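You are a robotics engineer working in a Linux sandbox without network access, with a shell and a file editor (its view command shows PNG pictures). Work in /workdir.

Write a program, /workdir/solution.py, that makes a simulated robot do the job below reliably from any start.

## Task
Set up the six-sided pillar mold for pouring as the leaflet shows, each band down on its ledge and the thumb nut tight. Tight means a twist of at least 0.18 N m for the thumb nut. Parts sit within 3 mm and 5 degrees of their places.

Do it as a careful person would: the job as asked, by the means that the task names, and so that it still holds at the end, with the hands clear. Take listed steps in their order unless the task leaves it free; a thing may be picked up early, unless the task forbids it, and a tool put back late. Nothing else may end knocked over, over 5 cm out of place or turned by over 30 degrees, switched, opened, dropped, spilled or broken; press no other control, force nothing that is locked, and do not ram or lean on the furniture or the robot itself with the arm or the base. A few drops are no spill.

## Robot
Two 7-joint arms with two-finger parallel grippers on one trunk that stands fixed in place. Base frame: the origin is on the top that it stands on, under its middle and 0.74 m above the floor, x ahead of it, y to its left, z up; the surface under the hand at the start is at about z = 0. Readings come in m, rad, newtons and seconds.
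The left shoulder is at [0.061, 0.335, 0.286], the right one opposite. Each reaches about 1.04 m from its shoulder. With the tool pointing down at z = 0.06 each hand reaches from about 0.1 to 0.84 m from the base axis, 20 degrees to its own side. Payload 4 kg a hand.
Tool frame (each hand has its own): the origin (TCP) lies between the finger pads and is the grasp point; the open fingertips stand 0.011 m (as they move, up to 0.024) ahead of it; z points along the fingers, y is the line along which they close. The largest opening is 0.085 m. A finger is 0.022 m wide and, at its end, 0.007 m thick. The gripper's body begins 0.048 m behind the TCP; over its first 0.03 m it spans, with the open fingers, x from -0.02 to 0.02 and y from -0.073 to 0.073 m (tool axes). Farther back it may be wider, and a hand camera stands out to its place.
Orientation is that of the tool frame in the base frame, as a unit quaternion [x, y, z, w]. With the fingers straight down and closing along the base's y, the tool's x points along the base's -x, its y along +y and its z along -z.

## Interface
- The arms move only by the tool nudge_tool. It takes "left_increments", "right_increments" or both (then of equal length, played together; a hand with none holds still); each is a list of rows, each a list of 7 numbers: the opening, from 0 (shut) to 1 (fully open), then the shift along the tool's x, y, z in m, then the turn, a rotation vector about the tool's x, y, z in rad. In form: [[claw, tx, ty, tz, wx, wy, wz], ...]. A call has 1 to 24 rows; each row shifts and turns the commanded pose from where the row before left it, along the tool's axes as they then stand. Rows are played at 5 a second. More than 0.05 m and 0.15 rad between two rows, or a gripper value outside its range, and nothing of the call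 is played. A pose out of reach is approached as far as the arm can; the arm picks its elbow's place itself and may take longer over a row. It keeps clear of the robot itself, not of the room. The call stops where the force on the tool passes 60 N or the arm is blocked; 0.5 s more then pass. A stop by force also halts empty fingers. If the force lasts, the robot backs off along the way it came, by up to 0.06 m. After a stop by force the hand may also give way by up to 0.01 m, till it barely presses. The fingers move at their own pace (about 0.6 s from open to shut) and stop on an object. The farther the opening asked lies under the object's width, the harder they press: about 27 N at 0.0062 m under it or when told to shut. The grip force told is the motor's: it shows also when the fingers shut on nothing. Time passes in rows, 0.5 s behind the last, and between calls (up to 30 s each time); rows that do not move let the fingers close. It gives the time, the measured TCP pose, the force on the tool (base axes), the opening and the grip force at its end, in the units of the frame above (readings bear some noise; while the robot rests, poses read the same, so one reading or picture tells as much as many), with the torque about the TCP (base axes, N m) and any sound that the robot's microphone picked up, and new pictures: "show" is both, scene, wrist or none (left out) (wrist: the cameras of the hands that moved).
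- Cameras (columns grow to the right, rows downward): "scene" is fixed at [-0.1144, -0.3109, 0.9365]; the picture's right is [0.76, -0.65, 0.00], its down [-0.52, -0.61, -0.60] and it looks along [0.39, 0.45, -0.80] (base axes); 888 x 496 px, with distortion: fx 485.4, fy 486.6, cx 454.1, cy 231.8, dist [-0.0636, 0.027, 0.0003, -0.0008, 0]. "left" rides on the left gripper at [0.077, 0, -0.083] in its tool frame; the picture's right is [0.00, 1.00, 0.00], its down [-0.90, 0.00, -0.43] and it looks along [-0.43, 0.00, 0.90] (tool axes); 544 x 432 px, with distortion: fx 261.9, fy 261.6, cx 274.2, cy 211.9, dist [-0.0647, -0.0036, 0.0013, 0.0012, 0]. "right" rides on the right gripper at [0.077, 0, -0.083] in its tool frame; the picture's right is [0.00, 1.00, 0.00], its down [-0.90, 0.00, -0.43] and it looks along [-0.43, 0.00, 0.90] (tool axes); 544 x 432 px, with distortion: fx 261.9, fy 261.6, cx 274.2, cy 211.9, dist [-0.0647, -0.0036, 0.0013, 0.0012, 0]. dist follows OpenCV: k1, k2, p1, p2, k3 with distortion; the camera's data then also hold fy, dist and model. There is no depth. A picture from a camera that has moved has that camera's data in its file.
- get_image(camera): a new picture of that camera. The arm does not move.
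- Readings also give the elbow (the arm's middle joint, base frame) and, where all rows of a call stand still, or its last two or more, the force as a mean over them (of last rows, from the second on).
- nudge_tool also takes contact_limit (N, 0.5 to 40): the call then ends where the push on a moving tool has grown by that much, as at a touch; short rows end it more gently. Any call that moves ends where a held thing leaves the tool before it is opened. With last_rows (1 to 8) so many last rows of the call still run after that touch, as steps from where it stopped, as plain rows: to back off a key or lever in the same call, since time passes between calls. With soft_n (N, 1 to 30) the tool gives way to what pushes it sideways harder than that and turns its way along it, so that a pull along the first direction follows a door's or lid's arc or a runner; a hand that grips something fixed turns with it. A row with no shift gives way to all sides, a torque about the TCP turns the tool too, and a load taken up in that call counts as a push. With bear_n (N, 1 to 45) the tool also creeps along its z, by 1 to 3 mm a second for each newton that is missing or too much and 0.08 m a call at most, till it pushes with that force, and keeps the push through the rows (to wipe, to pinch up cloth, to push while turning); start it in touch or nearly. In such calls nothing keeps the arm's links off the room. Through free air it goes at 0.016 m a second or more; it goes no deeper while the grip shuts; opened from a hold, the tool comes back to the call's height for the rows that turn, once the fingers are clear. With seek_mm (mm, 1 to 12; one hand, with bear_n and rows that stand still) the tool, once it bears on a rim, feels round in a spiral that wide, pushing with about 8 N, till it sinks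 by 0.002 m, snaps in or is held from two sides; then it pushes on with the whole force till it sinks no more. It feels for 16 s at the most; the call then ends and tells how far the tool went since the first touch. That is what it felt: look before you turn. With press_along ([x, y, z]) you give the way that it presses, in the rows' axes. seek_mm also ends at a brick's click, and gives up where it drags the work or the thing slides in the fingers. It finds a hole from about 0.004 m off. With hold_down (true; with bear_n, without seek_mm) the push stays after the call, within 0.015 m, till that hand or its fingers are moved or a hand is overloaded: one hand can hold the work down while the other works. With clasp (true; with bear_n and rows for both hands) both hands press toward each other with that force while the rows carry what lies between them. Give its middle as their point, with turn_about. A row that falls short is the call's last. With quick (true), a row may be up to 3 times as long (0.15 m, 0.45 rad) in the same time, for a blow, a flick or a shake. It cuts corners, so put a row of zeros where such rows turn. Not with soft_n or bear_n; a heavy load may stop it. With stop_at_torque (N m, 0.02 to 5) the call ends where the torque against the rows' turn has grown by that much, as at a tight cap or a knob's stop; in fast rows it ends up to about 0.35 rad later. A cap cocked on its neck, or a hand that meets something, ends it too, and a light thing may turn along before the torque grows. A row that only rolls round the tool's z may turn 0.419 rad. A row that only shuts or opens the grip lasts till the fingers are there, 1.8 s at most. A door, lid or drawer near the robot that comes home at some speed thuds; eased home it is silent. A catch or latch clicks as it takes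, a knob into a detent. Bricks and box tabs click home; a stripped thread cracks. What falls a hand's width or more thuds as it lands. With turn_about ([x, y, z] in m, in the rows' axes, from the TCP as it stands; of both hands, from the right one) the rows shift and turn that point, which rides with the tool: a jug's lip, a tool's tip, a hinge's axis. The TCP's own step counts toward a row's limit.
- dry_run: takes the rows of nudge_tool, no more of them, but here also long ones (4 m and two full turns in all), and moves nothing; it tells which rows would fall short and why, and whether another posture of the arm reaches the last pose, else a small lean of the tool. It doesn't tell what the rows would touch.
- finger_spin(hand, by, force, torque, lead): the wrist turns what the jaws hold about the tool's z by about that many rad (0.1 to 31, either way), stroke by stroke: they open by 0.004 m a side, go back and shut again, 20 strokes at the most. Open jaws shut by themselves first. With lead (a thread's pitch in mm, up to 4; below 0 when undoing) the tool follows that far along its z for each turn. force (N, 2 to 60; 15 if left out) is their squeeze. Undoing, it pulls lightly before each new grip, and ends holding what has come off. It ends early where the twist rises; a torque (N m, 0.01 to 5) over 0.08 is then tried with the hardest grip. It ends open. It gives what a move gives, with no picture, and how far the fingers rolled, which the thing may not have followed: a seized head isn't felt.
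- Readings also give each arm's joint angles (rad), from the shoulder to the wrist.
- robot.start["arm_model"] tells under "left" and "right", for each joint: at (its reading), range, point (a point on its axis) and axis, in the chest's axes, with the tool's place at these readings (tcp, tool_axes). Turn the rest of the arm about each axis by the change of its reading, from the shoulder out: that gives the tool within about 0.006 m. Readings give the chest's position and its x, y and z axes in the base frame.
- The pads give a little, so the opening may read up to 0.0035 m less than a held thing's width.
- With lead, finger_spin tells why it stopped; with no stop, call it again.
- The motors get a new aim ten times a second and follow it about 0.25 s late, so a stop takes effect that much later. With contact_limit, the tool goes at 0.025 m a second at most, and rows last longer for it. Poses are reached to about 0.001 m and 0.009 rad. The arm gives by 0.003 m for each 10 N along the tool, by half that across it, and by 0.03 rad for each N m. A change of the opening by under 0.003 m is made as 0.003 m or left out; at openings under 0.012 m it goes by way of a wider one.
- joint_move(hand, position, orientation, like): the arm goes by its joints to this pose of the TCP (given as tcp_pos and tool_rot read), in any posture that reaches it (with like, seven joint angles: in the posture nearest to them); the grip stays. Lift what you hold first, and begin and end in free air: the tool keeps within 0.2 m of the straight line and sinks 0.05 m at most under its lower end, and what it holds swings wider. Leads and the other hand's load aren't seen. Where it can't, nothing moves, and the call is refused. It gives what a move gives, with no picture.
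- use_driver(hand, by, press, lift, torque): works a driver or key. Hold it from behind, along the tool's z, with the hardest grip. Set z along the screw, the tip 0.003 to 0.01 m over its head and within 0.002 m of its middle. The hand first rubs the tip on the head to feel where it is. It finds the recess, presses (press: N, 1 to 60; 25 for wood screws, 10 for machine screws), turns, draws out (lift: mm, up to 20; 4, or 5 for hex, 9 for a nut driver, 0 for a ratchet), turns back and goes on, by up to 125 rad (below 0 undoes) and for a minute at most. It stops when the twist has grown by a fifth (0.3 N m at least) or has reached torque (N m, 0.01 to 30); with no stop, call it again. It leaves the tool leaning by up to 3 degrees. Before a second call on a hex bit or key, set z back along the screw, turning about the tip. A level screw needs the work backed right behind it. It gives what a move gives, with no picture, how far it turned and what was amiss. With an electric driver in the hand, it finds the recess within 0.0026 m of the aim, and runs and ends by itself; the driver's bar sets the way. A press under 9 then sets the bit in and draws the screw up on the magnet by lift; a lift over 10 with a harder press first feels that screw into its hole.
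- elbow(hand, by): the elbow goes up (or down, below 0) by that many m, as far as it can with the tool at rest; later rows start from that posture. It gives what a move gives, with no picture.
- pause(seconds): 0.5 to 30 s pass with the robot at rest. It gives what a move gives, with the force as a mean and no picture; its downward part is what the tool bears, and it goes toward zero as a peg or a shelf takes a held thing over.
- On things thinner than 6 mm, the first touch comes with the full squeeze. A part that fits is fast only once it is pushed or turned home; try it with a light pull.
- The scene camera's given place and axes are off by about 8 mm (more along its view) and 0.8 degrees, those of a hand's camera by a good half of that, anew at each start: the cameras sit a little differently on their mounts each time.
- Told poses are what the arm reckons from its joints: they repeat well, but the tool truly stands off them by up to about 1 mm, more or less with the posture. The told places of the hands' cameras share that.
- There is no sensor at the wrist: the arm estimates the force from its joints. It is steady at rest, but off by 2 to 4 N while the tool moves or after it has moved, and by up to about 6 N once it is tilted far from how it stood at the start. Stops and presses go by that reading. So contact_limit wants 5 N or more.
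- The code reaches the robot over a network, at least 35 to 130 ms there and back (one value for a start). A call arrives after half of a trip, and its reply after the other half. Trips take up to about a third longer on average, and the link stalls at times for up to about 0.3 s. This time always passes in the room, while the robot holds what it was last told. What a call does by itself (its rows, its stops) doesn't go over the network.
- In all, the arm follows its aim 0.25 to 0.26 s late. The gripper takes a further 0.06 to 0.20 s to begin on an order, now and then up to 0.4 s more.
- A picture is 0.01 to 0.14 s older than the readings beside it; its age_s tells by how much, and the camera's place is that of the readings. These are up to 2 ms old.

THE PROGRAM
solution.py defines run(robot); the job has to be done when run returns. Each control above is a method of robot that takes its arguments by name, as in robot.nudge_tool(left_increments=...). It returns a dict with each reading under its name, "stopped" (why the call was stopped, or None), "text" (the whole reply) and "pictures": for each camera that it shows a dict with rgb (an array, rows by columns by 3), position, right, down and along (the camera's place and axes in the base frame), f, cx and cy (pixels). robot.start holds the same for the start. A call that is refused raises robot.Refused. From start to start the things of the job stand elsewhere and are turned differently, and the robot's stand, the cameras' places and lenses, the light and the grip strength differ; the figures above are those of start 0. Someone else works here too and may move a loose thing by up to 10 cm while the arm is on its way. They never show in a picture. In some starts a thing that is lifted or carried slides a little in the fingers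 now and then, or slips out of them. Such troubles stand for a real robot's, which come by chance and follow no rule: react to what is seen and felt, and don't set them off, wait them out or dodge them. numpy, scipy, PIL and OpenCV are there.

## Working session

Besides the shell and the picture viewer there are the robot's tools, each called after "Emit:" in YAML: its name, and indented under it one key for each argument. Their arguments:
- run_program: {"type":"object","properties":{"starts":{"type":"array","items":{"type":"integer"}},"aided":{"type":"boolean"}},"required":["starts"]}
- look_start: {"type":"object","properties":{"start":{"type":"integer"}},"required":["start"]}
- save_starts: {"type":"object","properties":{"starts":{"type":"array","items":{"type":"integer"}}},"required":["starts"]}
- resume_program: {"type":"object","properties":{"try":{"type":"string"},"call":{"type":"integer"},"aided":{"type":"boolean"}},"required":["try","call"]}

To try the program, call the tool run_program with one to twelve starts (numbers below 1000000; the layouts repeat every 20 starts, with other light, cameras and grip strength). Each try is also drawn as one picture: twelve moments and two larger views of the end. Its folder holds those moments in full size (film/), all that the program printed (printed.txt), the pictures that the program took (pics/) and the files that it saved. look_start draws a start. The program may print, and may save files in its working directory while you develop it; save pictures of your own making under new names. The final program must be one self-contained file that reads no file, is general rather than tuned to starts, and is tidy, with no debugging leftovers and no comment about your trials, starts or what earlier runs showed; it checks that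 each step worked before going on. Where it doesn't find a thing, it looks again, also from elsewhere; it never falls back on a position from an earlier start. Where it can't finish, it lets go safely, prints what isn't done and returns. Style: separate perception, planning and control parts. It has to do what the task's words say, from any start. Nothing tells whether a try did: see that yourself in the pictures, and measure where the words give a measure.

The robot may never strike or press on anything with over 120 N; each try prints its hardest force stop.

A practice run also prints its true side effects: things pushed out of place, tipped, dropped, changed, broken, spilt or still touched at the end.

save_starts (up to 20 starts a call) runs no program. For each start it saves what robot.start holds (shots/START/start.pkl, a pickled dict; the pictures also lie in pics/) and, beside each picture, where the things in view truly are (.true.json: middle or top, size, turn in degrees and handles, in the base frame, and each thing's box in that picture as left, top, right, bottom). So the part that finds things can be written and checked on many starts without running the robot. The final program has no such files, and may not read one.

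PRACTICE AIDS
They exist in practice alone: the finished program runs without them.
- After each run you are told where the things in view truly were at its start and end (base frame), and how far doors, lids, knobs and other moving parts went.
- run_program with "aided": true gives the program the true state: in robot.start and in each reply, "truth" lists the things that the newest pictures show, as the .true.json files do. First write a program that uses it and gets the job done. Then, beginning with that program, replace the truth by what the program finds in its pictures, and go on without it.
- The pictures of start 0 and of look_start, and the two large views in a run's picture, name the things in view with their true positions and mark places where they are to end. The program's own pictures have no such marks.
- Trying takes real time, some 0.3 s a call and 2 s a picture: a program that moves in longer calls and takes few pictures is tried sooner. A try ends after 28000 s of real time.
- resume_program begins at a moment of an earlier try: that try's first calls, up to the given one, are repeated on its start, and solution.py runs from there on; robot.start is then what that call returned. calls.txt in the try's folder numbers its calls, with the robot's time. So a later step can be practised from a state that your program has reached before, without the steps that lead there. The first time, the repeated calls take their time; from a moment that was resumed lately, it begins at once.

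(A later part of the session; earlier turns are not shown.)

```bash
cd /workdir; cat src/35_scene.py
```

```text
def nearby(point, radius):
    return point[:2] - radius, point[:2] + radius


def within(point, area):
    return np.all((area[0] < point[:2]) & (point[:2] < area[1]))


class Scene:
    """What is known of the table: the leaflet, the foot, the parts built into it and the loose ones."""

    TABLE = ((-0.08, -0.62), (0.96, 0.62))

    def __init__(self):
        self.mounts = {"left": Mount(), "right": Mount()}
        self.calibrated = False
        self.leaflet = self.foot = None
        self.foot_yaw = 0.0
        self.built = []     # their poses are in the foot's frame
        self.loose = []

    @property
    def mold(self):
        return [self.foot] + [Thing(part.kind, self.foot.T @ part.T) for part in self.built] if self.foot else []

    @property
    def screens(self):
        return [self.leaflet] if self.leaflet else []

    @property
    def things(self):
        return self.screens + self.mold + self.loose

    @property
    def pin_tip(self):
        """In the foot's frame."""
        return apply(self.built[0].T, (0, 0, 0.128))

    def loose_of(self, kind):
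        return [thing for thing in self.loose if thing.kind is kind]

    @contextmanager
    def supposing(self, gone, thing):
        """For a while, one loose part is replaced by another."""
        loose, self.loose = self.loose, [other for other in self.loose if other is not gone] + [thing]
        yield thing
        self.loose = loose

    def others(self, thing):
        """Whatever is near enough to hide some of a thing."""
        return [other for other in self.things if other is not thing
                and (other is self.leaflet or norm(other.middle - thing.middle) < 0.17)]

    def fit(self, pictures, thing, span):
        """Fits a thing on the table to the pictures, moving it by up to span (mm). Returns its sightings."""
        others = self.others(thing)
        size = norm(np.ptp(thing.kind.solid.triangles, axis=(0, 1))[:2])
        freedom = Freedom(thing, (span, span, 0, 0, 0, 10), shift(*thing.middle))
        step = max(1.0, span / 6)
        counts = (round(span / step),) * 2 + (0, 0, 0, 4)
        freedom.sweep(sight(pictures, thing, others), (step, step, 0, 0, 0, step * 2 * MM / size / DEG), counts)
        sightings = sight(pictures, thing, others)
        refine(sightings, [freedom])
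        return sightings

    def likeness(self, pictures, thing):
        """How well the colour at a thing's place fits it, from 0 to 1."""
        others = self.others(thing)
        tints = [tint for tint in (picture.tint(thing, others) for picture in pictures) if tint is not None]
        if not tints:
            return 0.0
        leeway = 0.08 + 0.45 * norm(thing.kind.tints[0][:2])
        off = (np.median(tints, axis=0) - thing.kind.tints) / (leeway, leeway, 0.7)
        return 1 / (1 + (norm(off).min() / 1.3) ** 4)

    def weigh(self, pictures, thing, span):
        """Fits a thing, and tells how well its outline and its colour show: enough from 1 on."""
        sightings = self.fit(pictures, thing, span)
        return agreement(sightings) / thing.kind.clarity * self.likeness([s.picture for s in sightings], thing)

    def overlaps(self, thing):
        points = apply(thing.T, thing.kind.solid.sample(0.01)[0])
        return any(norm((other.middle - thing.middle)[:2]) < 0.026
                   or any(np.mean(block.distance(points) < -3 * MM) > 0.1 for block in other.blocks)
                   for other in self.others(thing))

    def best_of(self, pictures, kind, places, span=4.0):
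        """The thing at the place where the pictures show it best, or None."""
        things = [thing for thing in (Thing(kind, T) for T in places) if not self.overlaps(thing)]
        merits = [self.weigh(pictures, thing, span) * (not self.overlaps(thing)) for thing in things]
        return things[np.argmax(merits)] if things and max(merits) >= 1 else None

    def find_leaflet(self, pictures):
        places = TopView(pictures, self.TABLE, 0.008).places_of_leaflet(3)
        self.leaflet = self.best_of(pictures, LEAFLET, places, 24)

    def forget_foot(self):
        if self.foot:
            self.foot_yaw, self.foot = yaw_of(self.foot.T), None

    def find_foot(self, pictures):
        """Finds the foot anew; what is built into it keeps about the turn that it had."""
        self.forget_foot()
        for T in TopView(pictures, self.TABLE, 0.005, self.screens).places_of(FOOT, np.eye(4), 3):
            clearest = sorted(pictures, key=lambda picture: -Sighting(picture, Thing(FOOT, T)).weights.sum())
            for picture in clearest[:4]:
                self.foot = self.foot or self.best_of([picture], FOOT, [T], 12)
        if self.foot:
            self.foot.T = self.foot.T @ turn(SIXTH * round((self.foot_yaw - yaw_of(self.foot.T)) / SIXTH))

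    def calibrate(self, pictures):
        """Finds how the cameras sit on the hands, from how the foot and the parts show in many pictures."""
        usable = []
        for picture in pictures:
            seen = Thing(FOOT, self.foot.T)
            sightings = sight([picture], seen, self.screens)
            Freedom(seen, np.ones(6)).sweep(sightings, (1.5, 1.5, 0, 0, 0, 2), (13, 13, 0, 0, 0, 1))
            if agreement(sightings) > FOOT.clarity:
                picture.T = shift(*self.foot.T[:3, 3] - seen.T[:3, 3]) @ picture.T
                usable.append(picture)
        self.adjust(usable, [self.foot], (3, 3, 2.5, 2))
        self.adjust(usable, [self.foot])
        self.calibrated = True

    def adjust(self, pictures, things, radii=(2, 1.5, 1.5)):
        """Fits things, the cameras' mounts and the pictures' poses all together."""
        freedoms = [Freedom(thing, (20, 20, 0, 0, 0, 10)) for thing in things] + [wobble(p) for p in pictures]
        freedoms += [Freedom(mount, (4, 4, 6, 0.5, 0.5, 0.5), CAMERA_MOUNT, CAMERA_MOUNT)
                     for mount in self.mounts.values()]
        refine([s for thing in things for s in sight(pictures, thing, self.others(thing))], freedoms, radii)

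    def find_standing(self, pictures, kinds):
        """Adds a loose part of each kind that stands upright on the table, the clearest kinds first."""
        view = TopView(pictures, self.TABLE, 0.002, self.screens)
        for kind in sorted(kinds, key=lambda kind: -kind.clarity):
            thing = self.best_of(pictures, kind, view.places_of(kind, np.eye(4), 16 if kind is HALF else 6))
            self.loose += [thing] if thing else []

    def lean(self, pictures, thing):
        """Fits a part that may lean on something in any way. Returns its sightings."""
        others, random = self.others(thing), np.random.default_rng(0)
        for width, scale in ((3.0, 1.0), (3.0, 0.8), (2.0, 0.6), (1.2, 0.3), (0.6, 0.15)):
            sightings = sight([picture.blurred(width) for picture in pictures], thing, others)
            for pivot in [*apply(thing.T, random.choice(thing.kind.solid.corners, 2)), thing.middle]:
                freedom = Freedom(thing, scale * np.array([4, 4, 4, 9, 9, 6]), shift(*pivot))
                freedom.climb(sightings, random.normal(size=(250, 6)) * random.uniform(0.1, 1, (250, 6)))
        sightings = sight(pictures, thing, others)
        refine(sightings, [Freedom(thing, (2, 2, 2, 3, 3, 3), shift(*thing.middle))])
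        return sightings

    def places_of_fallen(self, pictures, kind, area):
        """Where a fallen part may have come to rest: on the table, on the foot, or on the mold's axis."""
        view = TopView(pictures, area, max(0.002, kind.solid.size / 45), self.screens)
        places = [T for rest in kind.rests for T in view.places_of(kind, rest, 3)]
        if within(self.foot.middle, area):
            places += [T for height in (0.013, 0.028) for T in view.places_of(kind, shift(z=height), 2)]
            places += [self.foot.T @ shift(z=height) for height in np.arange(0.017, kind.entry + 0.003, 0.0125)]
        return places

    def find_fallen(self, pictures, kind, area, clarity):
        """What may be a part of this kind that stands, lies or leans in any way, the likeliest first."""
        pictures = [picture.without(self.things) for picture in pictures]

        def rated(T, leaning=False):
            thing = Thing(kind, T)
            sightings = self.lean(pictures, thing) if leaning else self.fit(pictures, thing, 4)
            likeness = self.likeness(pictures, thing)
            return -evidence(sightings) * likeness / (1 + 0.15 * leaning), thing, agreement(sightings) * likeness

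        options = sorted(map(rated, self.places_of_fallen(pictures, kind, area)), key=cost_of)
        options += [rated(shift(*thing.middle) @ turn(np.pi) @ shift(*-thing.middle) @ thing.T)
                    for _, thing, _ in options[:2]]
        options += [rated(thing.T, leaning=True) for _, thing, _ in sorted(options, key=cost_of)[:6]]
        found = []
        self.dbg = [(round(-a), round(c, 2)) for a, _, c in sorted(options, key=cost_of)[:2]]
        for _, thing, merit in sorted(options, key=cost_of):
            if merit > clarity and all(norm(thing.middle - other.middle) > 0.05 for other in found):
                found.append(thing)
        return found

    def drop_strays(self, pictures, area):
        """Takes the loose parts in an area that no longer show at their places off the list."""
        self.loose = [thing for thing in self.loose
                      if not within(thing.middle, area) or self.still_there(pictures, thing, 1.0)]

    def track(self, pictures, thing):
        """Updates the pose of a thing whose outline still shows at its place."""
        before = thing.T
        if agreement(self.fit(pictures, thing, 6)) < 1.15 * thing.kind.clarity:
            thing.T = before
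        return thing.T is not before

    def still_there(self, pictures, thing, margin):
        """Whether a thing's outline shows at its place, by a margin over the least that would do."""
        before = thing.T
        merit = agreement(self.fit(pictures, thing, 3))
        thing.T = before
        return merit >= margin * thing.kind.clarity

    def look_for(self, pictures, thing):
        """Updates the pose of a loose part that shows at its place or near it."""
        if self.still_there(pictures, thing, 1.5):
            return self.track(pictures, thing)
        self.loose.remove(thing)
        view = TopView(pictures, nearby(thing.middle, 0.16), 0.002, self.screens)
        rest = shift(*-thing.T[:2, 3]) @ thing.T if thing.T[2, 2] > 0.99 else shift(*-thing.middle[:2]) @ thing.T
        found = self.best_of(pictures, thing.kind, [thing.T] + view.places_of(thing.kind, rest, 5))
        self.loose.append(thing)
        if found:
            thing.T = found.T
        return bool(found)

    def check_round(self, picture, thing):
        """Follows the loose parts near a thing that are no longer where they were."""
        for other in [other for other in self.loose if other is not thing and norm(other.middle - thing.middle) < 0.25]:
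            if not self.still_there([picture], other, 1.0):
                self.look_for([picture], other)

    def track_load(self, picture, load):
        """Updates how a part sits between the fingers, if it still shows there."""
        before, pivot = load.T, shift(z=fingertip(load.hold.width) - PAD_DEPTH)
        refine(sight([picture], load), [Freedom(load, (2, 0.5, 1, 0.7, 4, 1.5), pivot)])
        for _ in range(3):
            steady, merit = load.T, agreement(sight([picture], load))
            freedom = Freedom(load, np.ones(6), pivot)
            freedom.sweep(sight([picture], load), (1, 0, 1.5, 0, 1.5, 0), (6, 0, 8, 0, 12, 0))
            freedom.sweep(sight([picture], load), (0.3, 0.3, 0.5, 0, 0.4, 0), (2, 2, 2, 0, 2, 0))
            refine(sight([picture], load), [Freedom(load, (4, 0.5, 6, 0.7, 6, 3), pivot)], (2.5,) * 3 + (1.5,) * 4)
            if agreement(sight([picture], load)) < merit + 0.045 + 0.005 * gap(steady, load.T)[1] / DEG:
                load.T = steady
                break
        if agreement(sight([picture], load)) < 0.8 * load.kind.clarity:
            load.T = before
        return load.T is not before

    def find_on_mold(self, pictures, kind, seat):
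        """A part on the mold's axis, at its seat or above it, as the pictures show it best; or None."""
        self.track(pictures, self.foot)
        others, best, best_merit = self.others(self.foot) + [self.foot], None, 0.7 * kind.clarity
        for rise in np.arange(0, kind.entry - kind.seat + 0.005, 0.008):
            part = Thing(kind, self.foot.T @ shift(z=rise) @ seat)
            freedom = Freedom(part, (1, 1, 5, 2, 2, 4), shift(*part.T[:3, 3]))
            freedom.sweep(sight(pictures, part, others), (0, 0, 1, 0, 0, 3), (0, 0, 4, 0, 0, 2))
            refine(sight(pictures, part, others), [freedom])
            merit = agreement(sight(pictures, part, others))
            if merit > best_merit:
                best, best_merit = part, merit
        return best
```

```bash
cd /workdir; cat src/40_planning.py
```

```text
# ======================================================================================
# Planning
# ======================================================================================

HEADROOM = 0.155    # whatever travels sideways stays this high, above all loose parts
STRADDLE = 0.0125   # an opening that passes the pin


class Arm:
    """The reach of one arm, taken as a shoulder, a raised elbow and a wrist."""

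    NEAREST, FARTHEST = 0.255, 0.720
    MOST_TWIST, MOST_BEND = 2.6, 1.9
    EASY_JOINTS = np.array([0.0, -0.25, 0.0, 1.9, 0.0, 1.5, 0.0])    # elbow up, fingers down

    def __init__(self, start, side):
        self.model = model = start["arm_model"][side]
        self.chest = placed(start["chest position"], start["chest axes"])
        points = np.array(model["point"])
        self.side = side
        self.outward = 1.0 if side == "left" else -1.0
        self.shoulder = apply(self.chest, points[1])
        self.upper, self.fore = norm(points[3] - points[1]), norm(points[5] - points[3])
        self.hand = norm(model["tcp"] - points[5])
        self.pedestal = post(0.058, self.shoulder[2] + 0.06, 0.0, *self.shoulder[:2])
        self.rest = tool_pose((0.35, 0.51 * self.outward, 0.42), 0.5 * self.outward)

    def tool_at(self, joints):
        T = self.chest
        for point, axis, change in zip(self.model["point"], self.model["axis"], joints - self.model["at"]):
            T = T @ shift(*point) @ pose(rotvec=change * np.array(axis)) @ inverse(shift(*point))
        return T @ placed(self.model["tcp"], self.model["tool_axes"])

    def way_to_ease(self, joints):
        """Postures that bring the elbow up, and the tool poses that then swing the wrist through straight."""
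        bent, over = (np.array([*self.EASY_JOINTS[:4], joints[4] / 2, bend, joints[6] / 2])
                      for bend in (np.copysign(0.7, joints[5]), 0.7))
        swing = [*np.linspace(bent, over, 16), *np.linspace(over, self.EASY_JOINTS, 24)[1:]]
        return np.linspace(joints, bent, 4)[1:], [self.tool_at(posture) for posture in swing]

    def wrist(self, T):
        return T[..., :3, 3] - self.hand * T[..., :3, 2]

    def elbow(self, T):
        span = self.wrist(T) - self.shoulder
        length, ahead = norm(span)[..., None], unit(span)
        along = (self.upper ** 2 - self.fore ** 2 + length ** 2) / (2 * length)
        rise = np.sqrt(np.maximum(self.upper ** 2 - along ** 2, 0))
        return self.shoulder + along * ahead + rise * unit(UP - ahead * ahead[..., 2:])

    def bearing(self, T):
        span = self.wrist(T) - self.shoulder
        return np.arctan2(span[..., 1], span[..., 0])

    def strain(self, T, with_twist=True):
        """Near 0 for an easy pose, over 1 for one that is out of reach."""
        span, y, z = self.wrist(T) - self.shoulder, T[..., :3, 1], T[..., :3, 2]
        forearm, across = unit(self.wrist(T) - self.elbow(T)), unit(np.cross(span, UP))
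        sideways, straightness = dot(across, z), dot(forearm, z)
        untwisted = across - (sideways / (1 + straightness))[..., None] * (forearm + z)
        twist = np.arctan2(dot(np.cross(untwisted, y), z), dot(untwisted, y))
        stretch = (2 * norm(span) - self.NEAREST - self.FARTHEST) / (self.FARTHEST - self.NEAREST)
        return np.max([np.abs(stretch), np.arccos(np.clip(straightness, -1, 1)) / self.MOST_BEND,
                       with_twist * (np.abs(twist) + 1.5 * np.abs(sideways)) / self.MOST_TWIST], axis=0)

    def eased(self, T, elbow_ahead=False):
        """The pose moved level, to or from the shoulder, until it is well in reach."""
        span = self.wrist(T) - self.shoulder
        least = max((self.NEAREST + 0.01) ** 2 - span[2] ** 2,
                    elbow_ahead * (self.fore ** 2 - (span[2] - self.upper) ** 2), 0.01)
        most = max((self.FARTHEST - 0.015) ** 2 - span[2] ** 2, least)
        radius = norm(span[:2])
        return shift(*span[:2] * (np.clip(radius, least ** 0.5, most ** 0.5) / radius - 1)) @ T

    def balls(self, poses):
        """Balls along the forearm and the upper arm's far half, for each pose."""
        elbow, wrist = self.elbow(poses), self.wrist(poses)
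        centres = [elbow + t * (wrist - elbow) for t in np.linspace(0, 1, 6)]
        centres += [elbow + t * (self.shoulder - elbow) for t in (0.17, 0.33, 0.5)]
        return np.stack(centres, 1), np.full(len(centres), 0.062)

    def blocks(self, T, elbow):
        """This arm as an obstacle to the other."""
        return [self.pedestal, rod(self.shoulder, elbow, 0.06), rod(elbow, self.wrist(T), 0.06),
                rod(self.wrist(T), T[:3, 3], 0.06), Block(T, 0.07, 0.035, 0.045, -0.2, 0.0)]


def clearance(centres, radii, blocks):
    """The least gap between balls and blocks, for each pose."""
    gaps = [np.min(block.distance(centres) - radii, axis=-1) for block in blocks]
    return np.min(gaps, axis=0) if gaps else np.full(len(centres), np.inf)


def hand_clearance(arm, poses, opening, blocks, load=None):
    """The least gap of the arm, its hand and its load to the blocks, for each pose."""
    poses = np.reshape(poses, (-1, 4, 4))
    pads, rest = hand_balls(round(opening, 3))
    balls = np.concatenate([pads, rest])
    if load:
        points = apply(load.T, load.kind.solid.sample(0.015)[0])
        balls = np.concatenate([balls, np.pad(points, ((0, 0), (0, 1)))])
    return np.min([clearance(apply(poses, balls[:, :3]), balls[:, 3], blocks + [arm.pedestal]),
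                   clearance(*arm.balls(poses), blocks),
                   np.min(apply(poses, rest[:, :3])[..., 2] - rest[:, 3], axis=-1)], axis=0)


def lowest_point(T, opening, load=None):
    balls = np.concatenate(hand_balls(round(opening, 3)))
    low = np.min(apply(T, balls[:, :3])[:, 2] - balls[:, 3])
    return min(low, apply(T @ load.T, load.kind.solid.triangles)[..., 2].min()) if load else low


def plan_route(arm, start, twist, goal, opening, blocks, load=None):
    """Poses that lead up from the start, across and down to the goal, or None.

    The hand turns the way round that its wrist allows: twist is how far it is turned now.
    """
    angles, last = tool_angles(start), tool_angles(goal)
    twist += wrap(angles[0] - arm.bearing(start) - twist)
    last[0] = angles[0] + wrap(arm.bearing(goal) - arm.bearing(start)) + wrap(last[0] - arm.bearing(goal)) - twist
    rises = [HEADROOM - lowest_point(T, opening, load) + T[2, 3] for T in (start, goal)]
    at_ends = hand_clearance(arm, [start, goal], opening, blocks, load).min()
    detours = [[]] + [[(x, y * arm.outward)] for x, y in ((0.33, 0.10), (0.27, 0.0), (0.45, 0.15), (0.36, 0.30))]
    best, best_gap = None, 0.0
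    for detour, elbow_ahead, more in itertools.product(detours, (True, False), (0.0, 0.05, 0.10, 0.16, 0.22)):
        heights = [max(T[2, 3], max(rises) + more) for T in (start, goal)]
        corners = np.array([(*start[:2, 3], heights[0]), *[(*xy, max(heights)) for xy in detour],
                            (*goal[:2, 3], heights[1])])
        lengths = np.concatenate([[0], np.cumsum(norm(np.diff(corners, axis=0)) + 1e-6)])
        count = int(max(lengths[-1] / 0.035, np.abs(last - angles).sum() / 0.13)) + 2
        across = [arm.eased(tool_pose([np.interp(t * lengths[-1], lengths, c) for c in corners.T],
                                      *(angles + t * (last - angles))), elbow_ahead)
                  for t in np.linspace(0, 1, count)]
        route = [T for A, B in zip([start] + across, across + [goal]) if max(gap(A, B)) > 1e-4 for T in line(A, B)]
        if not route:
            return [goal]
        if arm.strain(np.array(route), False).max() > max(1.0, arm.strain(start, False)) + 0.01:
            continue
        gaps = hand_clearance(arm, route, opening, blocks, load)
        room = np.minimum(*[at_ends + 0.3 * norm(np.array(route)[:, :3, 3] - T[:3, 3]) for T in (start, goal)])
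        if np.all(gaps >= np.minimum(0.03, room - 0.002)):
            return route
        if gaps.min() > best_gap:
            best, best_gap = route, gaps.min()
    return best


def survey_poses(arm, round_number):
    """Poses high over the table from which the hand's camera sees its half of the work; others each round."""
    places = [(0.36, 0.38, 90), (0.56, 0.34, 90), (0.56, 0.10, 60), (0.40, 0.14, 20), (0.21, 0.06, 0),
              (0.36, 0.20, -100), (0.55, 0.02, -110)]
    dx, dy, turned = ((0, 0, 0), (-0.04, 0.06, -25), (0.03, 0.03, 20), (-0.02, -0.04, 10))[round_number % 4]
    poses = [tool_pose((x + dx, (y + dy) * arm.outward, 0.35), (yaw + turned) * arm.outward * DEG)
             for x, y, yaw in places]
    return [T for T in map(arm.eased, poses) if hand_clearance(arm, T, OPEN, MAST)[0] > 0.02]


def raised(T, height):
    return shift(z=height) @ T


def drawn_out(T, opening, height):
    """The tool pose moved up, in the plane of its pads, until the whole hand is over a height."""
    way = UP - T[:3, 1] * T[2, 1]
    return shift(*way / way[2] * max(0.0, height - lowest_point(T, opening))) @ T


def tool_at_rest(load, spot):
    """The tool pose that sets a held part on the table, or as near to it as the fingertips allow."""
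    T = spot @ inverse(load.T)
    return raised(T, max(0.0, 0.001 - lowest_point(T, load.hold.width)))


def quarter_turns(T):
    """How far a part is from standing upright."""
    return round(lean_of(T) / (np.pi / 2))


@dataclass(eq=False)
class Grasp:
    """A way to take a thing: which arm, how the thing will sit in the tool, how wide to open."""

    arm: Arm
    load: Thing
    opening: float

    @property
    def thing(self):
        return self.load.origin

    @property
    def pick(self):
        return self.thing.T @ inverse(self.load.T)

    @property
    def near(self):
        """The pose from which the open fingers come down."""
        return drawn_out(self.pick, self.opening, self.thing.top + 0.015)

    @property
    def overlook(self):
        """A pose over all parts from which the camera sees the thing and what is round it."""
        yaw, tilt, _ = tool_angles(self.pick)
        T = tool_pose(self.pick[:3, 3], yaw, np.clip(tilt, -25 * DEG, 25 * DEG))
        return self.arm.eased(raised(T, max(HEADROOM, self.thing.top + 0.03) + 0.01 - lowest_point(T, OPEN)))


def awkwardness(T):
    """The cost of a tool pose that leans, or whose fingers close along a slant."""
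    lean = lean_of(T @ FINGERS_DOWN)
    return 4 * lean + 2 * lean ** 2 + 4 * abs(T[2, 1])


class Planner:
    """Chooses grasps, seats, resting spots and viewpoints that the arms reach freely."""

    TILTS = np.array([0, 8, -8, 16, -16, 24, -24, 36, -36, 46, -46, -58]) * DEG
    MOST_SLANT = 0.55       # of the line along which the fingers close
    MOST_HOVER = 0.008      # of a part that is let go because the fingertips have reached the table
    TURNING = 20.0          # the cost of each quarter turn that a part still needs

    def __init__(self, arms, scene):
        self.arms, self.scene = arms, scene
        self.shunned = []   # tool poses that did not work out

    def obstacles(self, arm, things=None):
        other, = [each for each in self.arms if each is not arm]
        unseen = [] if self.scene.leaflet else [Block(np.eye(4), 2.0, 2.0, 0.0, 0.0, 0.29)]
        things = self.scene.things if things is None else things
        return (MAST + unseen + other.blocks(other.rest, other.elbow(other.rest))
                + [block for thing in things for block in thing.blocks])

    def effort(self, arm, poses):
        """The cost of standing at these poses; infinite if one is out of reach."""
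        strain = arm.strain(np.array(poses)).max()
        shunned = sum(each is arm and np.all(np.less(gap(T, poses[0]), (0.03, 0.1))) for each, T in self.shunned)
        return np.inf if strain > 1 else strain ** 6 + awkwardness(poses[0]) + 3 * shunned

    def crowding(self, arm, poses, opening, blocks, load=None):
        """The cost of passing close to things; infinite if it is too close."""
        room = hand_clearance(arm, poses, opening, blocks, load).min()
        return np.inf if room < 0.004 else 2 * max(0.0, 1 - room / 0.02) ** 2

    def seats(self, kind):
        """The poses, in the foot's frame, in which a part is at home."""
        halves = [part for part in self.scene.built if part.kind is HALF]
        if kind is HALF and halves:
            yaws = [SIXTH * round(yaw_of(halves[0].T) / SIXTH) + np.pi]
        else:
            yaws = np.arange(6) * SIXTH
        centre = self.scene.pin_tip[:2] if kind in (SEAL, CAP, NUT) else (0, 0)
        return [shift(*centre, kind.seat) @ turn(yaw) for yaw in yaws]

    def over_mold(self, kind):
        """The height of a part's underside at which it clears what is built."""
        return max(kind.entry, 0.142 if self.scene.built else 0.0) + 0.014

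    def seat_for(self, arm, load):
        """(cost, seat) of the easiest way to put a held part in."""
        kind, scene, options = load.kind, self.scene, []
        for seat in self.seats(kind) if load.hold.true else []:
            poses = [scene.foot.T @ raised(seat, height - kind.seat) @ inverse(load.T)
                     for height in np.linspace(kind.release, self.over_mold(kind), 4)]
            if lean_of(poses[0] @ FINGERS_DOWN) <= kind.most_tilt + 3 * DEG:
                options.append((self.effort(arm, poses), seat, poses))
        best, blocks = (np.inf, None), [block for part in scene.mold for block in part.blocks]
        for cost, seat, poses in sorted(options, key=cost_of):
            if cost < best[0] and hand_clearance(arm, poses, load.hold.width, blocks).min() > 0:
                others = [thing for thing in scene.screens + scene.loose if thing is not load.origin]
                cost += self.crowding(arm, poses, load.hold.let_go_opening, self.obstacles(arm, others))
                best = min(best, (cost, seat), key=cost_of)
        return best

    def grasps(self, thing):
        """(cost, grasp) for each way in which an arm reaches a thing, cheapest first."""
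        kind, found = thing.kind, []
        for hold, side, tilt in itertools.product(kind.holds, (1, -1), self.TILTS):
            x, y, z = side * thing.T[:3, :3] @ hold.closing
            if abs(z) > self.MOST_SLANT:
                continue
            T = tool_pose(apply(thing.T, hold.point), np.arctan2(x, -y), tilt, -np.arcsin(z))
            deep = T @ shift(z=PAD_DEPTH - fingertip(hold.width))
            T = drawn_out(deep, hold.width, 0.0028)
            links = hand_balls(round(hold.width + 0.012, 3))[1]
            if gap(T, deep)[0] > 0.0095 or clearance(apply(T, links[None, :, :3]), links[:, 3], thing.blocks) < 0.001:
                continue
            for arm, (margin, haste) in itertools.product(self.arms, ((0.024, 0.0), (0.012, 0.5))):
                grasp = Grasp(arm, Thing(kind, inverse(T) @ thing.T, hold, thing), min(OPEN, hold.width + margin))
                found.append((self.effort(arm, [T, grasp.near]) + haste + 100 * gap(T, deep)[0], grasp))
        return sorted((option for option in found if option[0] < np.inf), key=cost_of)

    def approach(self, grasp):
        """The cost of how closely the open hand passes other things on its way to a grasp."""
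        others = [thing for thing in self.scene.things if thing is not grasp.thing]
        arm, blocks = grasp.arm, self.obstacles(grasp.arm, others)
        above = arm.eased(drawn_out(grasp.near, OPEN, HEADROOM))
        poses = line(above, grasp.near) + line(grasp.near, grasp.pick, 0.015)
        return (self.crowding(arm, poses, grasp.opening, blocks)
                + self.crowding(arm, [grasp.overlook, above, raised(above, 0.08)], OPEN, blocks))

    def cheapest(self, thing, onward, at_least=lambda load: 0.0):
        """(cost, grasp) of the best grasp, given what onward(arm, load) says the rest will cost."""
        best = (np.inf, None)
        options = [(cost + at_least(grasp.load), cost, grasp) for cost, grasp in self.grasps(thing)]
        for bound, cost, grasp in sorted(options, key=cost_of):
            if bound >= best[0]:
                break
            crowding = self.approach(grasp)
            if bound + crowding < best[0]:
                best = min(best, (cost + crowding + onward(grasp.arm, grasp.load)[0], grasp), key=cost_of)
        return best

    def grasp_for(self, things):
        """The best grasp of one of these things: to put it in, or else to set it down in a better way."""
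        def setting_down(load):
            return min((cost for cost, _ in self.stances(load)), default=np.inf) + 0.8

        _, grasp = min((self.cheapest(thing, self.seat_for) for thing in things), key=cost_of)
        return grasp or min((self.cheapest(thing, self.spot_for, setting_down) for thing in things), key=cost_of)[1]

    def grasp_to_turn(self, nut):
        """The easiest upright grasp of the nut on the mold, or None."""
        others = self.scene.screens + self.scene.loose
        upright = [grasp for _, grasp in self.grasps(Thing(NUT, shift(*nut.T[:3, 3])))
                   if lean_of(grasp.pick @ FINGERS_DOWN) < DEG]
        return next((grasp for grasp in upright
                     if self.crowding(grasp.arm, [grasp.pick], OPEN, self.obstacles(grasp.arm, others)) < np.inf), None)

    def spots(self, load):
        """Free places on the table before the robot, the roomiest first."""
        grid = np.array(list(itertools.product(np.arange(0.2, 0.63, 0.03), np.arange(-0.36, 0.37, 0.03), [0.005])))
        blocks = self.obstacles(self.arms[0], [thing for thing in self.scene.things if thing is not load.origin])
        room = clearance(grid[:, None], 0.0, blocks)
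        merit = np.minimum(room, 0.11) - 0.15 * norm(grid[:, :2] - (0.36, 0.0))
        spots = []
        for i in np.argsort(-merit):
            if room[i] > 0.06 and all(norm(grid[i, :2] - spot) > 0.05 for spot in spots):
                spots.append(grid[i, :2])
        return spots

    def stances(self, load):
        """(cost, rest) for the ways in which the hand can leave a held part on the table, cheapest first."""
        links, found = hand_balls(round(load.hold.width, 3))[1], []
        for rest in load.kind.rests:
            options = []
            for T in (rest @ twin for twin in load.kind.twins):
                tool = tool_at_rest(load, T)
                hover = gap(tool @ load.T, T)[0]
                if (abs(tool[2, 1]) < self.MOST_SLANT and tool[2, 2] < 0.1 and hover < self.MOST_HOVER
                        and np.min(apply(tool, links[:, :3])[:, 2] - links[:, 3]) > 0.006):
                    options.append((awkwardness(tool) + 300 * hover + self.TURNING * quarter_turns(T), T))
            found += [min(options, key=cost_of)] if options else []
        return sorted(found, key=cost_of)

    def leads_on(self, thing):
        """Whether a part that was set down could next be put in, or be turned nearer to upright."""
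        def onward(grasp):
            if quarter_turns(thing.T):
                return any(quarter_turns(T) < quarter_turns(thing.T) for _, T in self.stances(grasp.load))
            return self.seat_for(grasp.arm, grasp.load)[1] is not None

        return any(onward(grasp) and self.approach(grasp) < np.inf for _, grasp in self.grasps(thing))

    def placings(self, arm, load, stance):
        """(cost, pose) for the easiest ways to set a held part down so, at one free place after another."""
        blocks = self.obstacles(arm, [thing for thing in self.scene.things if thing is not load.origin])
        for spot in self.spots(load):
            options = []
            for yaw in np.arange(12) * SIXTH / 2:
                T = shift(*spot) @ turn(yaw) @ stance
                poses = [raised(tool_at_rest(load, T), height) for height in (0.0, 0.05, 0.1)]
                options.append((self.effort(arm, poses[:2]), T, poses))
            for cost, T, poses in sorted(options, key=cost_of)[:4]:
                if cost < np.inf and hand_clearance(arm, poses[0], load.hold.width, blocks, load)[0] > 0.004:
                    cost += self.crowding(arm, poses, load.hold.let_go_opening, blocks)
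                    if cost < np.inf:
                        yield cost, T

    def spot_for(self, arm, load):
        """(cost, pose) of a rest on the table from which a held part can be taken anew and brought on."""
        for _, stance in self.stances(load):
            for cost, T in itertools.islice(self.placings(arm, load, stance), 5):
                with self.scene.supposing(load.origin, Thing(load.kind, T)) as thing:
                    if self.leads_on(thing):
                        return cost + self.TURNING * quarter_turns(T), T
        return np.inf, None

    def any_spot(self, arm, load):
        """Some rest on the table for a held part, or None."""
        return next((T for _, stance in self.stances(load) for _, T in self.placings(arm, load, stance)), None)

    def views(self, arm, point, height, count, yaw_now):
        """Up to count poses from which a hand's camera sees a point from different sides."""
        bearing, blocks, options = arm.bearing(tool_pose(point, 0.0)), self.obstacles(arm), []
        for twist in np.linspace(-2.2, 2.2, 11):
            for tilt in (0.2, 0.0, -0.25):
                T = tool_pose(point, bearing + twist, tilt) @ shift(z=-(height - point[2]) / np.cos(tilt))
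                if gap(T, arm.eased(T))[0] < 0.05:
                    T = arm.eased(T)
                if arm.strain(T) < 1 and hand_clearance(arm, T, OPEN, blocks)[0] > 0.025:
                    options.append((twist, T))
                    break
        chosen, now = [], wrap(yaw_now - bearing)
        while options and len(chosen) < count:
            apart = [min([abs(twist - other) for other, _ in chosen] + [0.7 * count]) for twist, _ in options]
            chosen.append(options.pop(np.argmax(np.array(apart) - [0.1 * abs(twist - now) for twist, _ in options])))
            now = chosen[-1][0]
        return [T for _, T in chosen]

    def push_on_seal(self, tilts, heights):
        """(arm, turn of the tool) for fingertips that straddle the pin and follow it down between two heights."""
        others, options = self.scene.screens + self.scene.loose + [self.scene.foot], []
        pin = self.scene.mold[1].blocks
        for arm, tilt, yaw in itertools.product(self.arms, tilts, np.arange(24) * SIXTH / 4):
            R = tool_pose((0, 0, 0), yaw, tilt)
            poses = [self.fingers_on_pin(R, height) for height in np.linspace(min(heights), 0.175, 6)]
            options.append((self.effort(arm, poses), arm, R, poses))
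        best = (np.inf, None, None)
        for cost, arm, R, poses in sorted(options, key=cost_of):
            if cost < best[0] and hand_clearance(arm, poses, STRADDLE, pin).min() > 0.002:
                cost += self.crowding(arm, poses, STRADDLE, self.obstacles(arm, others))
                best = min(best, (cost, arm, R), key=cost_of)
        return best[1:]

    def fingers_on_pin(self, R, height):
        """The tool pose, turned as R, whose fingertips' lowest part is on the pin's axis at a height."""
        corner = (PAD_HALF_WIDTH * np.clip(-10 * R[2, 0], -1, 1), 0.0, fingertip(STRADDLE))
        axis = apply(self.scene.foot.T, (*self.scene.pin_tip[:2], height))
        return shift(*axis - apply(R, corner)) @ R
```

```bash
cd /workdir; sed -n 1,300p src/50_control.py
```

```text
# ======================================================================================
# Control
# ======================================================================================

CLOSE_BESIDE = np.array([(0.0, 0.0)] + [(radius * np.cos(a), radius * np.sin(a))
                                        for radius in (0.001, 0.002) for a in np.array([0, 3, 1, 4, 2, 5]) * SIXTH])


class Setback(Exception):
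    """A move did not work out. The job goes on from what the cameras then show."""


class Missed(Setback):
    """A hand does not get to a pose, though nothing has stopped it."""


class Hand:
    """Moves one arm and reads its sensors."""

    def __init__(self, robot, readings, arm, mount):
        self.robot, self.readings, self.arm, self.mount = robot, readings, arm, mount
        self.side = arm.side
        self.asked = OPEN   # the opening that the rows carry
        self.load = None

    def reading(self, name):
        return np.array(self.readings[f"{self.side}_{name}"])

    @property
    def pose(self):
        return pose(self.reading("tcp_pos"), Rotation.from_quat(self.reading("tool_rot")).as_rotvec())

    @property
    def opening(self):
        return float(self.reading("opening"))

    @property
    def joints(self):
        return self.reading("joint angles")

    @property
    def twist(self):
        return -self.arm.outward * (self.joints[6] + self.joints[4] * np.cos(self.joints[5]))

    @property
    def load_height(self):
        return (self.pose @ self.load.T)[2, 3]

    def call(self, control, **arguments):
        try:
            reply = getattr(self.robot, control)(**arguments)
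        except self.robot.Refused as refusal:
            raise Setback(f"{control} was refused: {refusal}")
        self.readings.update(reply)
        return reply

    def play(self, steps, **options):
        """Plays steps given in the tool's frame, up to a stop. Returns the last reply."""
        rows = [[self.asked / OPEN, *map(float, step[:3, 3]), *map(float, rotvec_of(step))] for step in steps]
        for first in range(0, len(rows), 24):
            reply = self.call("nudge_tool", **{f"{self.side}_increments": rows[first:first + 24]}, **options)
            if reply["stopped"]:
                break
        return reply

    def follow(self, poses, **options):
        """Goes through poses. Returns why it was stopped, if it was."""
        return self.play([inverse(A) @ B for A, B in zip([self.pose] + poses, poses)], **options)["stopped"]

    def travel(self, poses):
        stopped = self.follow(poses)
        if stopped:
            raise Setback(f"the {self.side} hand was stopped: {stopped}")

    def settle(self, goal, within=0.3 * MM):
        """Goes straight to a pose close by and corrects what is left of the error."""
        for _ in range(4):
            distance, angle = gap(self.pose, goal)
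            if distance + 0.08 * angle < within + 0.15 * MM:
                break
            self.travel(line(self.pose, goal, 0.025, 0.1))
        distance, angle = gap(self.pose, goal)
        if distance > within + 2 * MM or angle > 3 * DEG:
            raise Missed(f"the {self.side} hand did not get to its place")

    def feel(self, goal, force):
        """Goes straight towards a pose until something resists with a force."""
        for _ in range(4):
            before = self.pose
            stopped = self.follow(line(before, goal, 0.005, 0.05), contact_limit=force)
            if not stopped or gap(before, self.pose)[0] < 2.5 * MM or gap(self.pose, goal)[0] < 3.5 * MM:
                break

    def bear_down(self, force, circling=0.0):
        """Presses straight down with a force, and meanwhile goes round a small level circle."""
        turns = np.linspace(0, 4 * np.pi, 13)
        path = [shift(circling * np.cos(a), circling * np.sin(a)) @ self.pose for a in turns] + [self.pose]
        self.follow(path, bear_n=force, press_along=[float(x) for x in -self.pose[2, :3]])

    def lift(self, height):
        if height > 0:
            self.follow(line(self.pose, raised(self.pose, height), 0.015))

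    def grip(self, opening):
        self.asked = opening
        self.play([np.eye(4)] * 2)

    def raise_elbow(self):
        if norm(self.arm.elbow(self.pose) - self.reading("elbow")) > 0.1:
            self.call("elbow", hand=self.side, by=0.3)

    def take_posture(self, joints):
        T = self.arm.tool_at(joints)
        self.call("joint_move", hand=self.side, position=T[:3, 3].tolist(),
                  orientation=Rotation.from_matrix(T[:3, :3]).as_quat().tolist(), like=joints.tolist())

    def look(self):
        reply = self.play([np.eye(4)], show="wrist")
        return Picture(reply["pictures"][self.side], self.pose, self.mount, self.opening, self.load)

    def torque_after_roll(self, angle, **options):
        """Rolls the tool, and tells the torque about the upright at the end of that."""
        self.play([turn(angle / 2)] * 2, **options)
        return self.reading("torque")[2]


class Crew:
    """Both hands, of which one works while the other waits out of the way, and their cameras."""

    def __init__(self, robot):
        self.scene, readings = Scene(), dict(robot.start)
        arms = [Arm(robot.start, side) for side in ("left", "right")]
        self.hands = {arm: Hand(robot, readings, arm, self.scene.mounts[arm.side]) for arm in arms}
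        self.planner = Planner(arms, self.scene)
        self.hand = None
        self.surveys = 0

    @property
    def holder(self):
        return next((hand for hand in self.hands.values() if hand.load), None)

    def go(self, goal):
        """Takes the working hand to a pose by a free way."""
        hand = self.hand
        if not hand.load:
            self.untangle()
        other, = [each for each in self.hands.values() if each is not hand]
        blocks = self.planner.obstacles(hand.arm) + other.arm.blocks(other.pose, other.reading("elbow"))
        route = plan_route(hand.arm, hand.pose, hand.twist, goal, max(hand.opening, hand.asked), blocks, hand.load)
        try:
            if route is None:
                raise Missed(f"the {hand.side} hand has no free way")
            hand.travel(route)
            hand.raise_elbow()
            hand.settle(goal, 3 * MM)
        except Setback:
            self.planner.shunned.append((hand.arm, goal))
            raise

    def back_off(self):
        """Draws the working hand straight up, clear of all parts."""
        hand = self.hand
        if hand:
            if not hand.load and hand.opening < STRADDLE:
                hand.grip(STRADDLE)
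            hand.lift(HEADROOM - lowest_point(hand.pose, hand.opening, hand.load))
            if not hand.load:
                hand.asked = OPEN

    def untangle(self):
        """If the working hand's wrist has turned over, takes the arm back to an easy posture."""
        hand = self.hand
        if hand and abs(hand.joints[4]) > 2.0:
            hand.lift(0.33 - hand.pose[2, 3])
            postures, poses = hand.arm.way_to_ease(hand.joints)
            whole = [*map(hand.arm.tool_at, postures), *poses]
            if hand_clearance(hand.arm, whole, OPEN, self.planner.obstacles(hand.arm), hand.load).min() > 0.02:
                with suppress(Setback):
                    for joints in postures:
                        hand.take_posture(joints)
                    hand.travel(line(hand.pose, poses[0]) + poses[1:])

    def park(self):
        if self.hand:
            self.go(self.hand.arm.rest)
            self.hand = None

    def use(self, arm):
        if self.hand is not self.hands[arm]:
            self.park()
        self.hand = self.hands[arm]
        return self.hand

    def get_ready(self):
        for hand in self.hands.values():
            hand.lift(0.35 - hand.pose[2, 3])
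        for hand in sorted(self.hands.values(), key=lambda hand: -abs(hand.pose[1, 3])):
            self.use(hand.arm)
        self.park()

    def look_from(self, arm, poses):
        """Pictures from those of the poses that the hand gets to."""
        pictures = []
        for T in poses:
            hand = self.use(arm)
            try:
                self.go(raised(T, lowest_point(T, OPEN) - lowest_point(T, OPEN, hand.load)))
                pictures.append(hand.look())
            except Missed as setback:
                print(f"Leaving out a view: {setback}.")
        return pictures

    def look_at(self, point, height, count):
        """Pictures of a point from different sides, by the working hand or else by the other."""
        arms = sorted(self.hands, key=lambda arm: self.hands[arm] is not self.hand)
        views = {arm: self.planner.views(arm, point, height, count, tool_angles(self.hands[arm].pose)[0])
                 for arm in arms}
        arm = max(arms, key=lambda arm: len(views[arm]))
        return self.look_from(arm, views[arm])

    def look_round(self):
        """Pictures of the whole table, each time from other places."""
        self.surveys += 1
        return [picture for arm in self.hands for picture in self.look_from(arm, survey_poses(arm, self.surveys - 1))]


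class Job(Crew):
    """The steps of the leaflet, each checked before the next begins."""

    MOVES, SURVEYS = 30, 4  # allowed for each step
    TWIST_ASKED = 0.30      # N m
    TWIST_NEEDED = 0.21     # the task's 0.18 and the scatter of the mean reading
    STEADYING = 7.0         # N; pressing down keeps the foot from turning with the nut

    def __init__(self, robot):
        super().__init__(robot)
        self.placed = None      # the seat of a part that was left on the mold but is not yet checked
        self.lost = None        # (kind, where it was last seen)
        self.refusals = 0       # how often the held part did not go in
        self.twist = 0.0        # the last that the nut was measured to take

    def run(self):
        try:
            self.get_ready()
            for step, kind in enumerate(ORDER):
                self.build_in(kind, step)
        except Setback as setback:
            print(f"Giving up: {setback}.")
        finally:
            self.withdraw()
        left = ORDER[len(self.scene.built):]
        print("Not done: " + ", ".join(kind.name for kind in left) if left else "The mold is set up.")

    def build_in(self, kind, step):
        surveys = self.surveys + self.SURVEYS
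        for _ in range(self.MOVES):
            if self.surveys > surveys:
                break
            try:
                self.next_move(kind)
            except Setback as setback:
                print(f"Setback: {setback}.")
                self.back_off()
                self.untangle()
            if len(self.scene.built) > step:
                return
        raise Setback(f"the {kind.name} could not be built in")

    def next_move(self, kind):
        """Makes the one move that brings a step forward from the state that it is in."""
        if not self.scene.foot:
            self.survey()
        elif self.holder:
            self.deliver(self.use(self.holder.arm))
        elif self.placed is not None:
            self.inspect(kind)
        elif self.lost:
            self.search()
        elif self.scene.loose_of(kind):
            self.take(kind)
        else:
            self.survey()

    def withdraw(self):
        """Puts down what is still held and takes the hands away."""
        for _ in range(4):
            try:
                if self.holder:
                    self.use(self.holder.arm)
                    self.set_down(None)
                return self.park()
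            except Setback:
                self.back_off()

    # ---- Finding things ----

    def survey(self):
        """Looks over the whole table for the leaflet, the foot and the parts that are still loose."""
```

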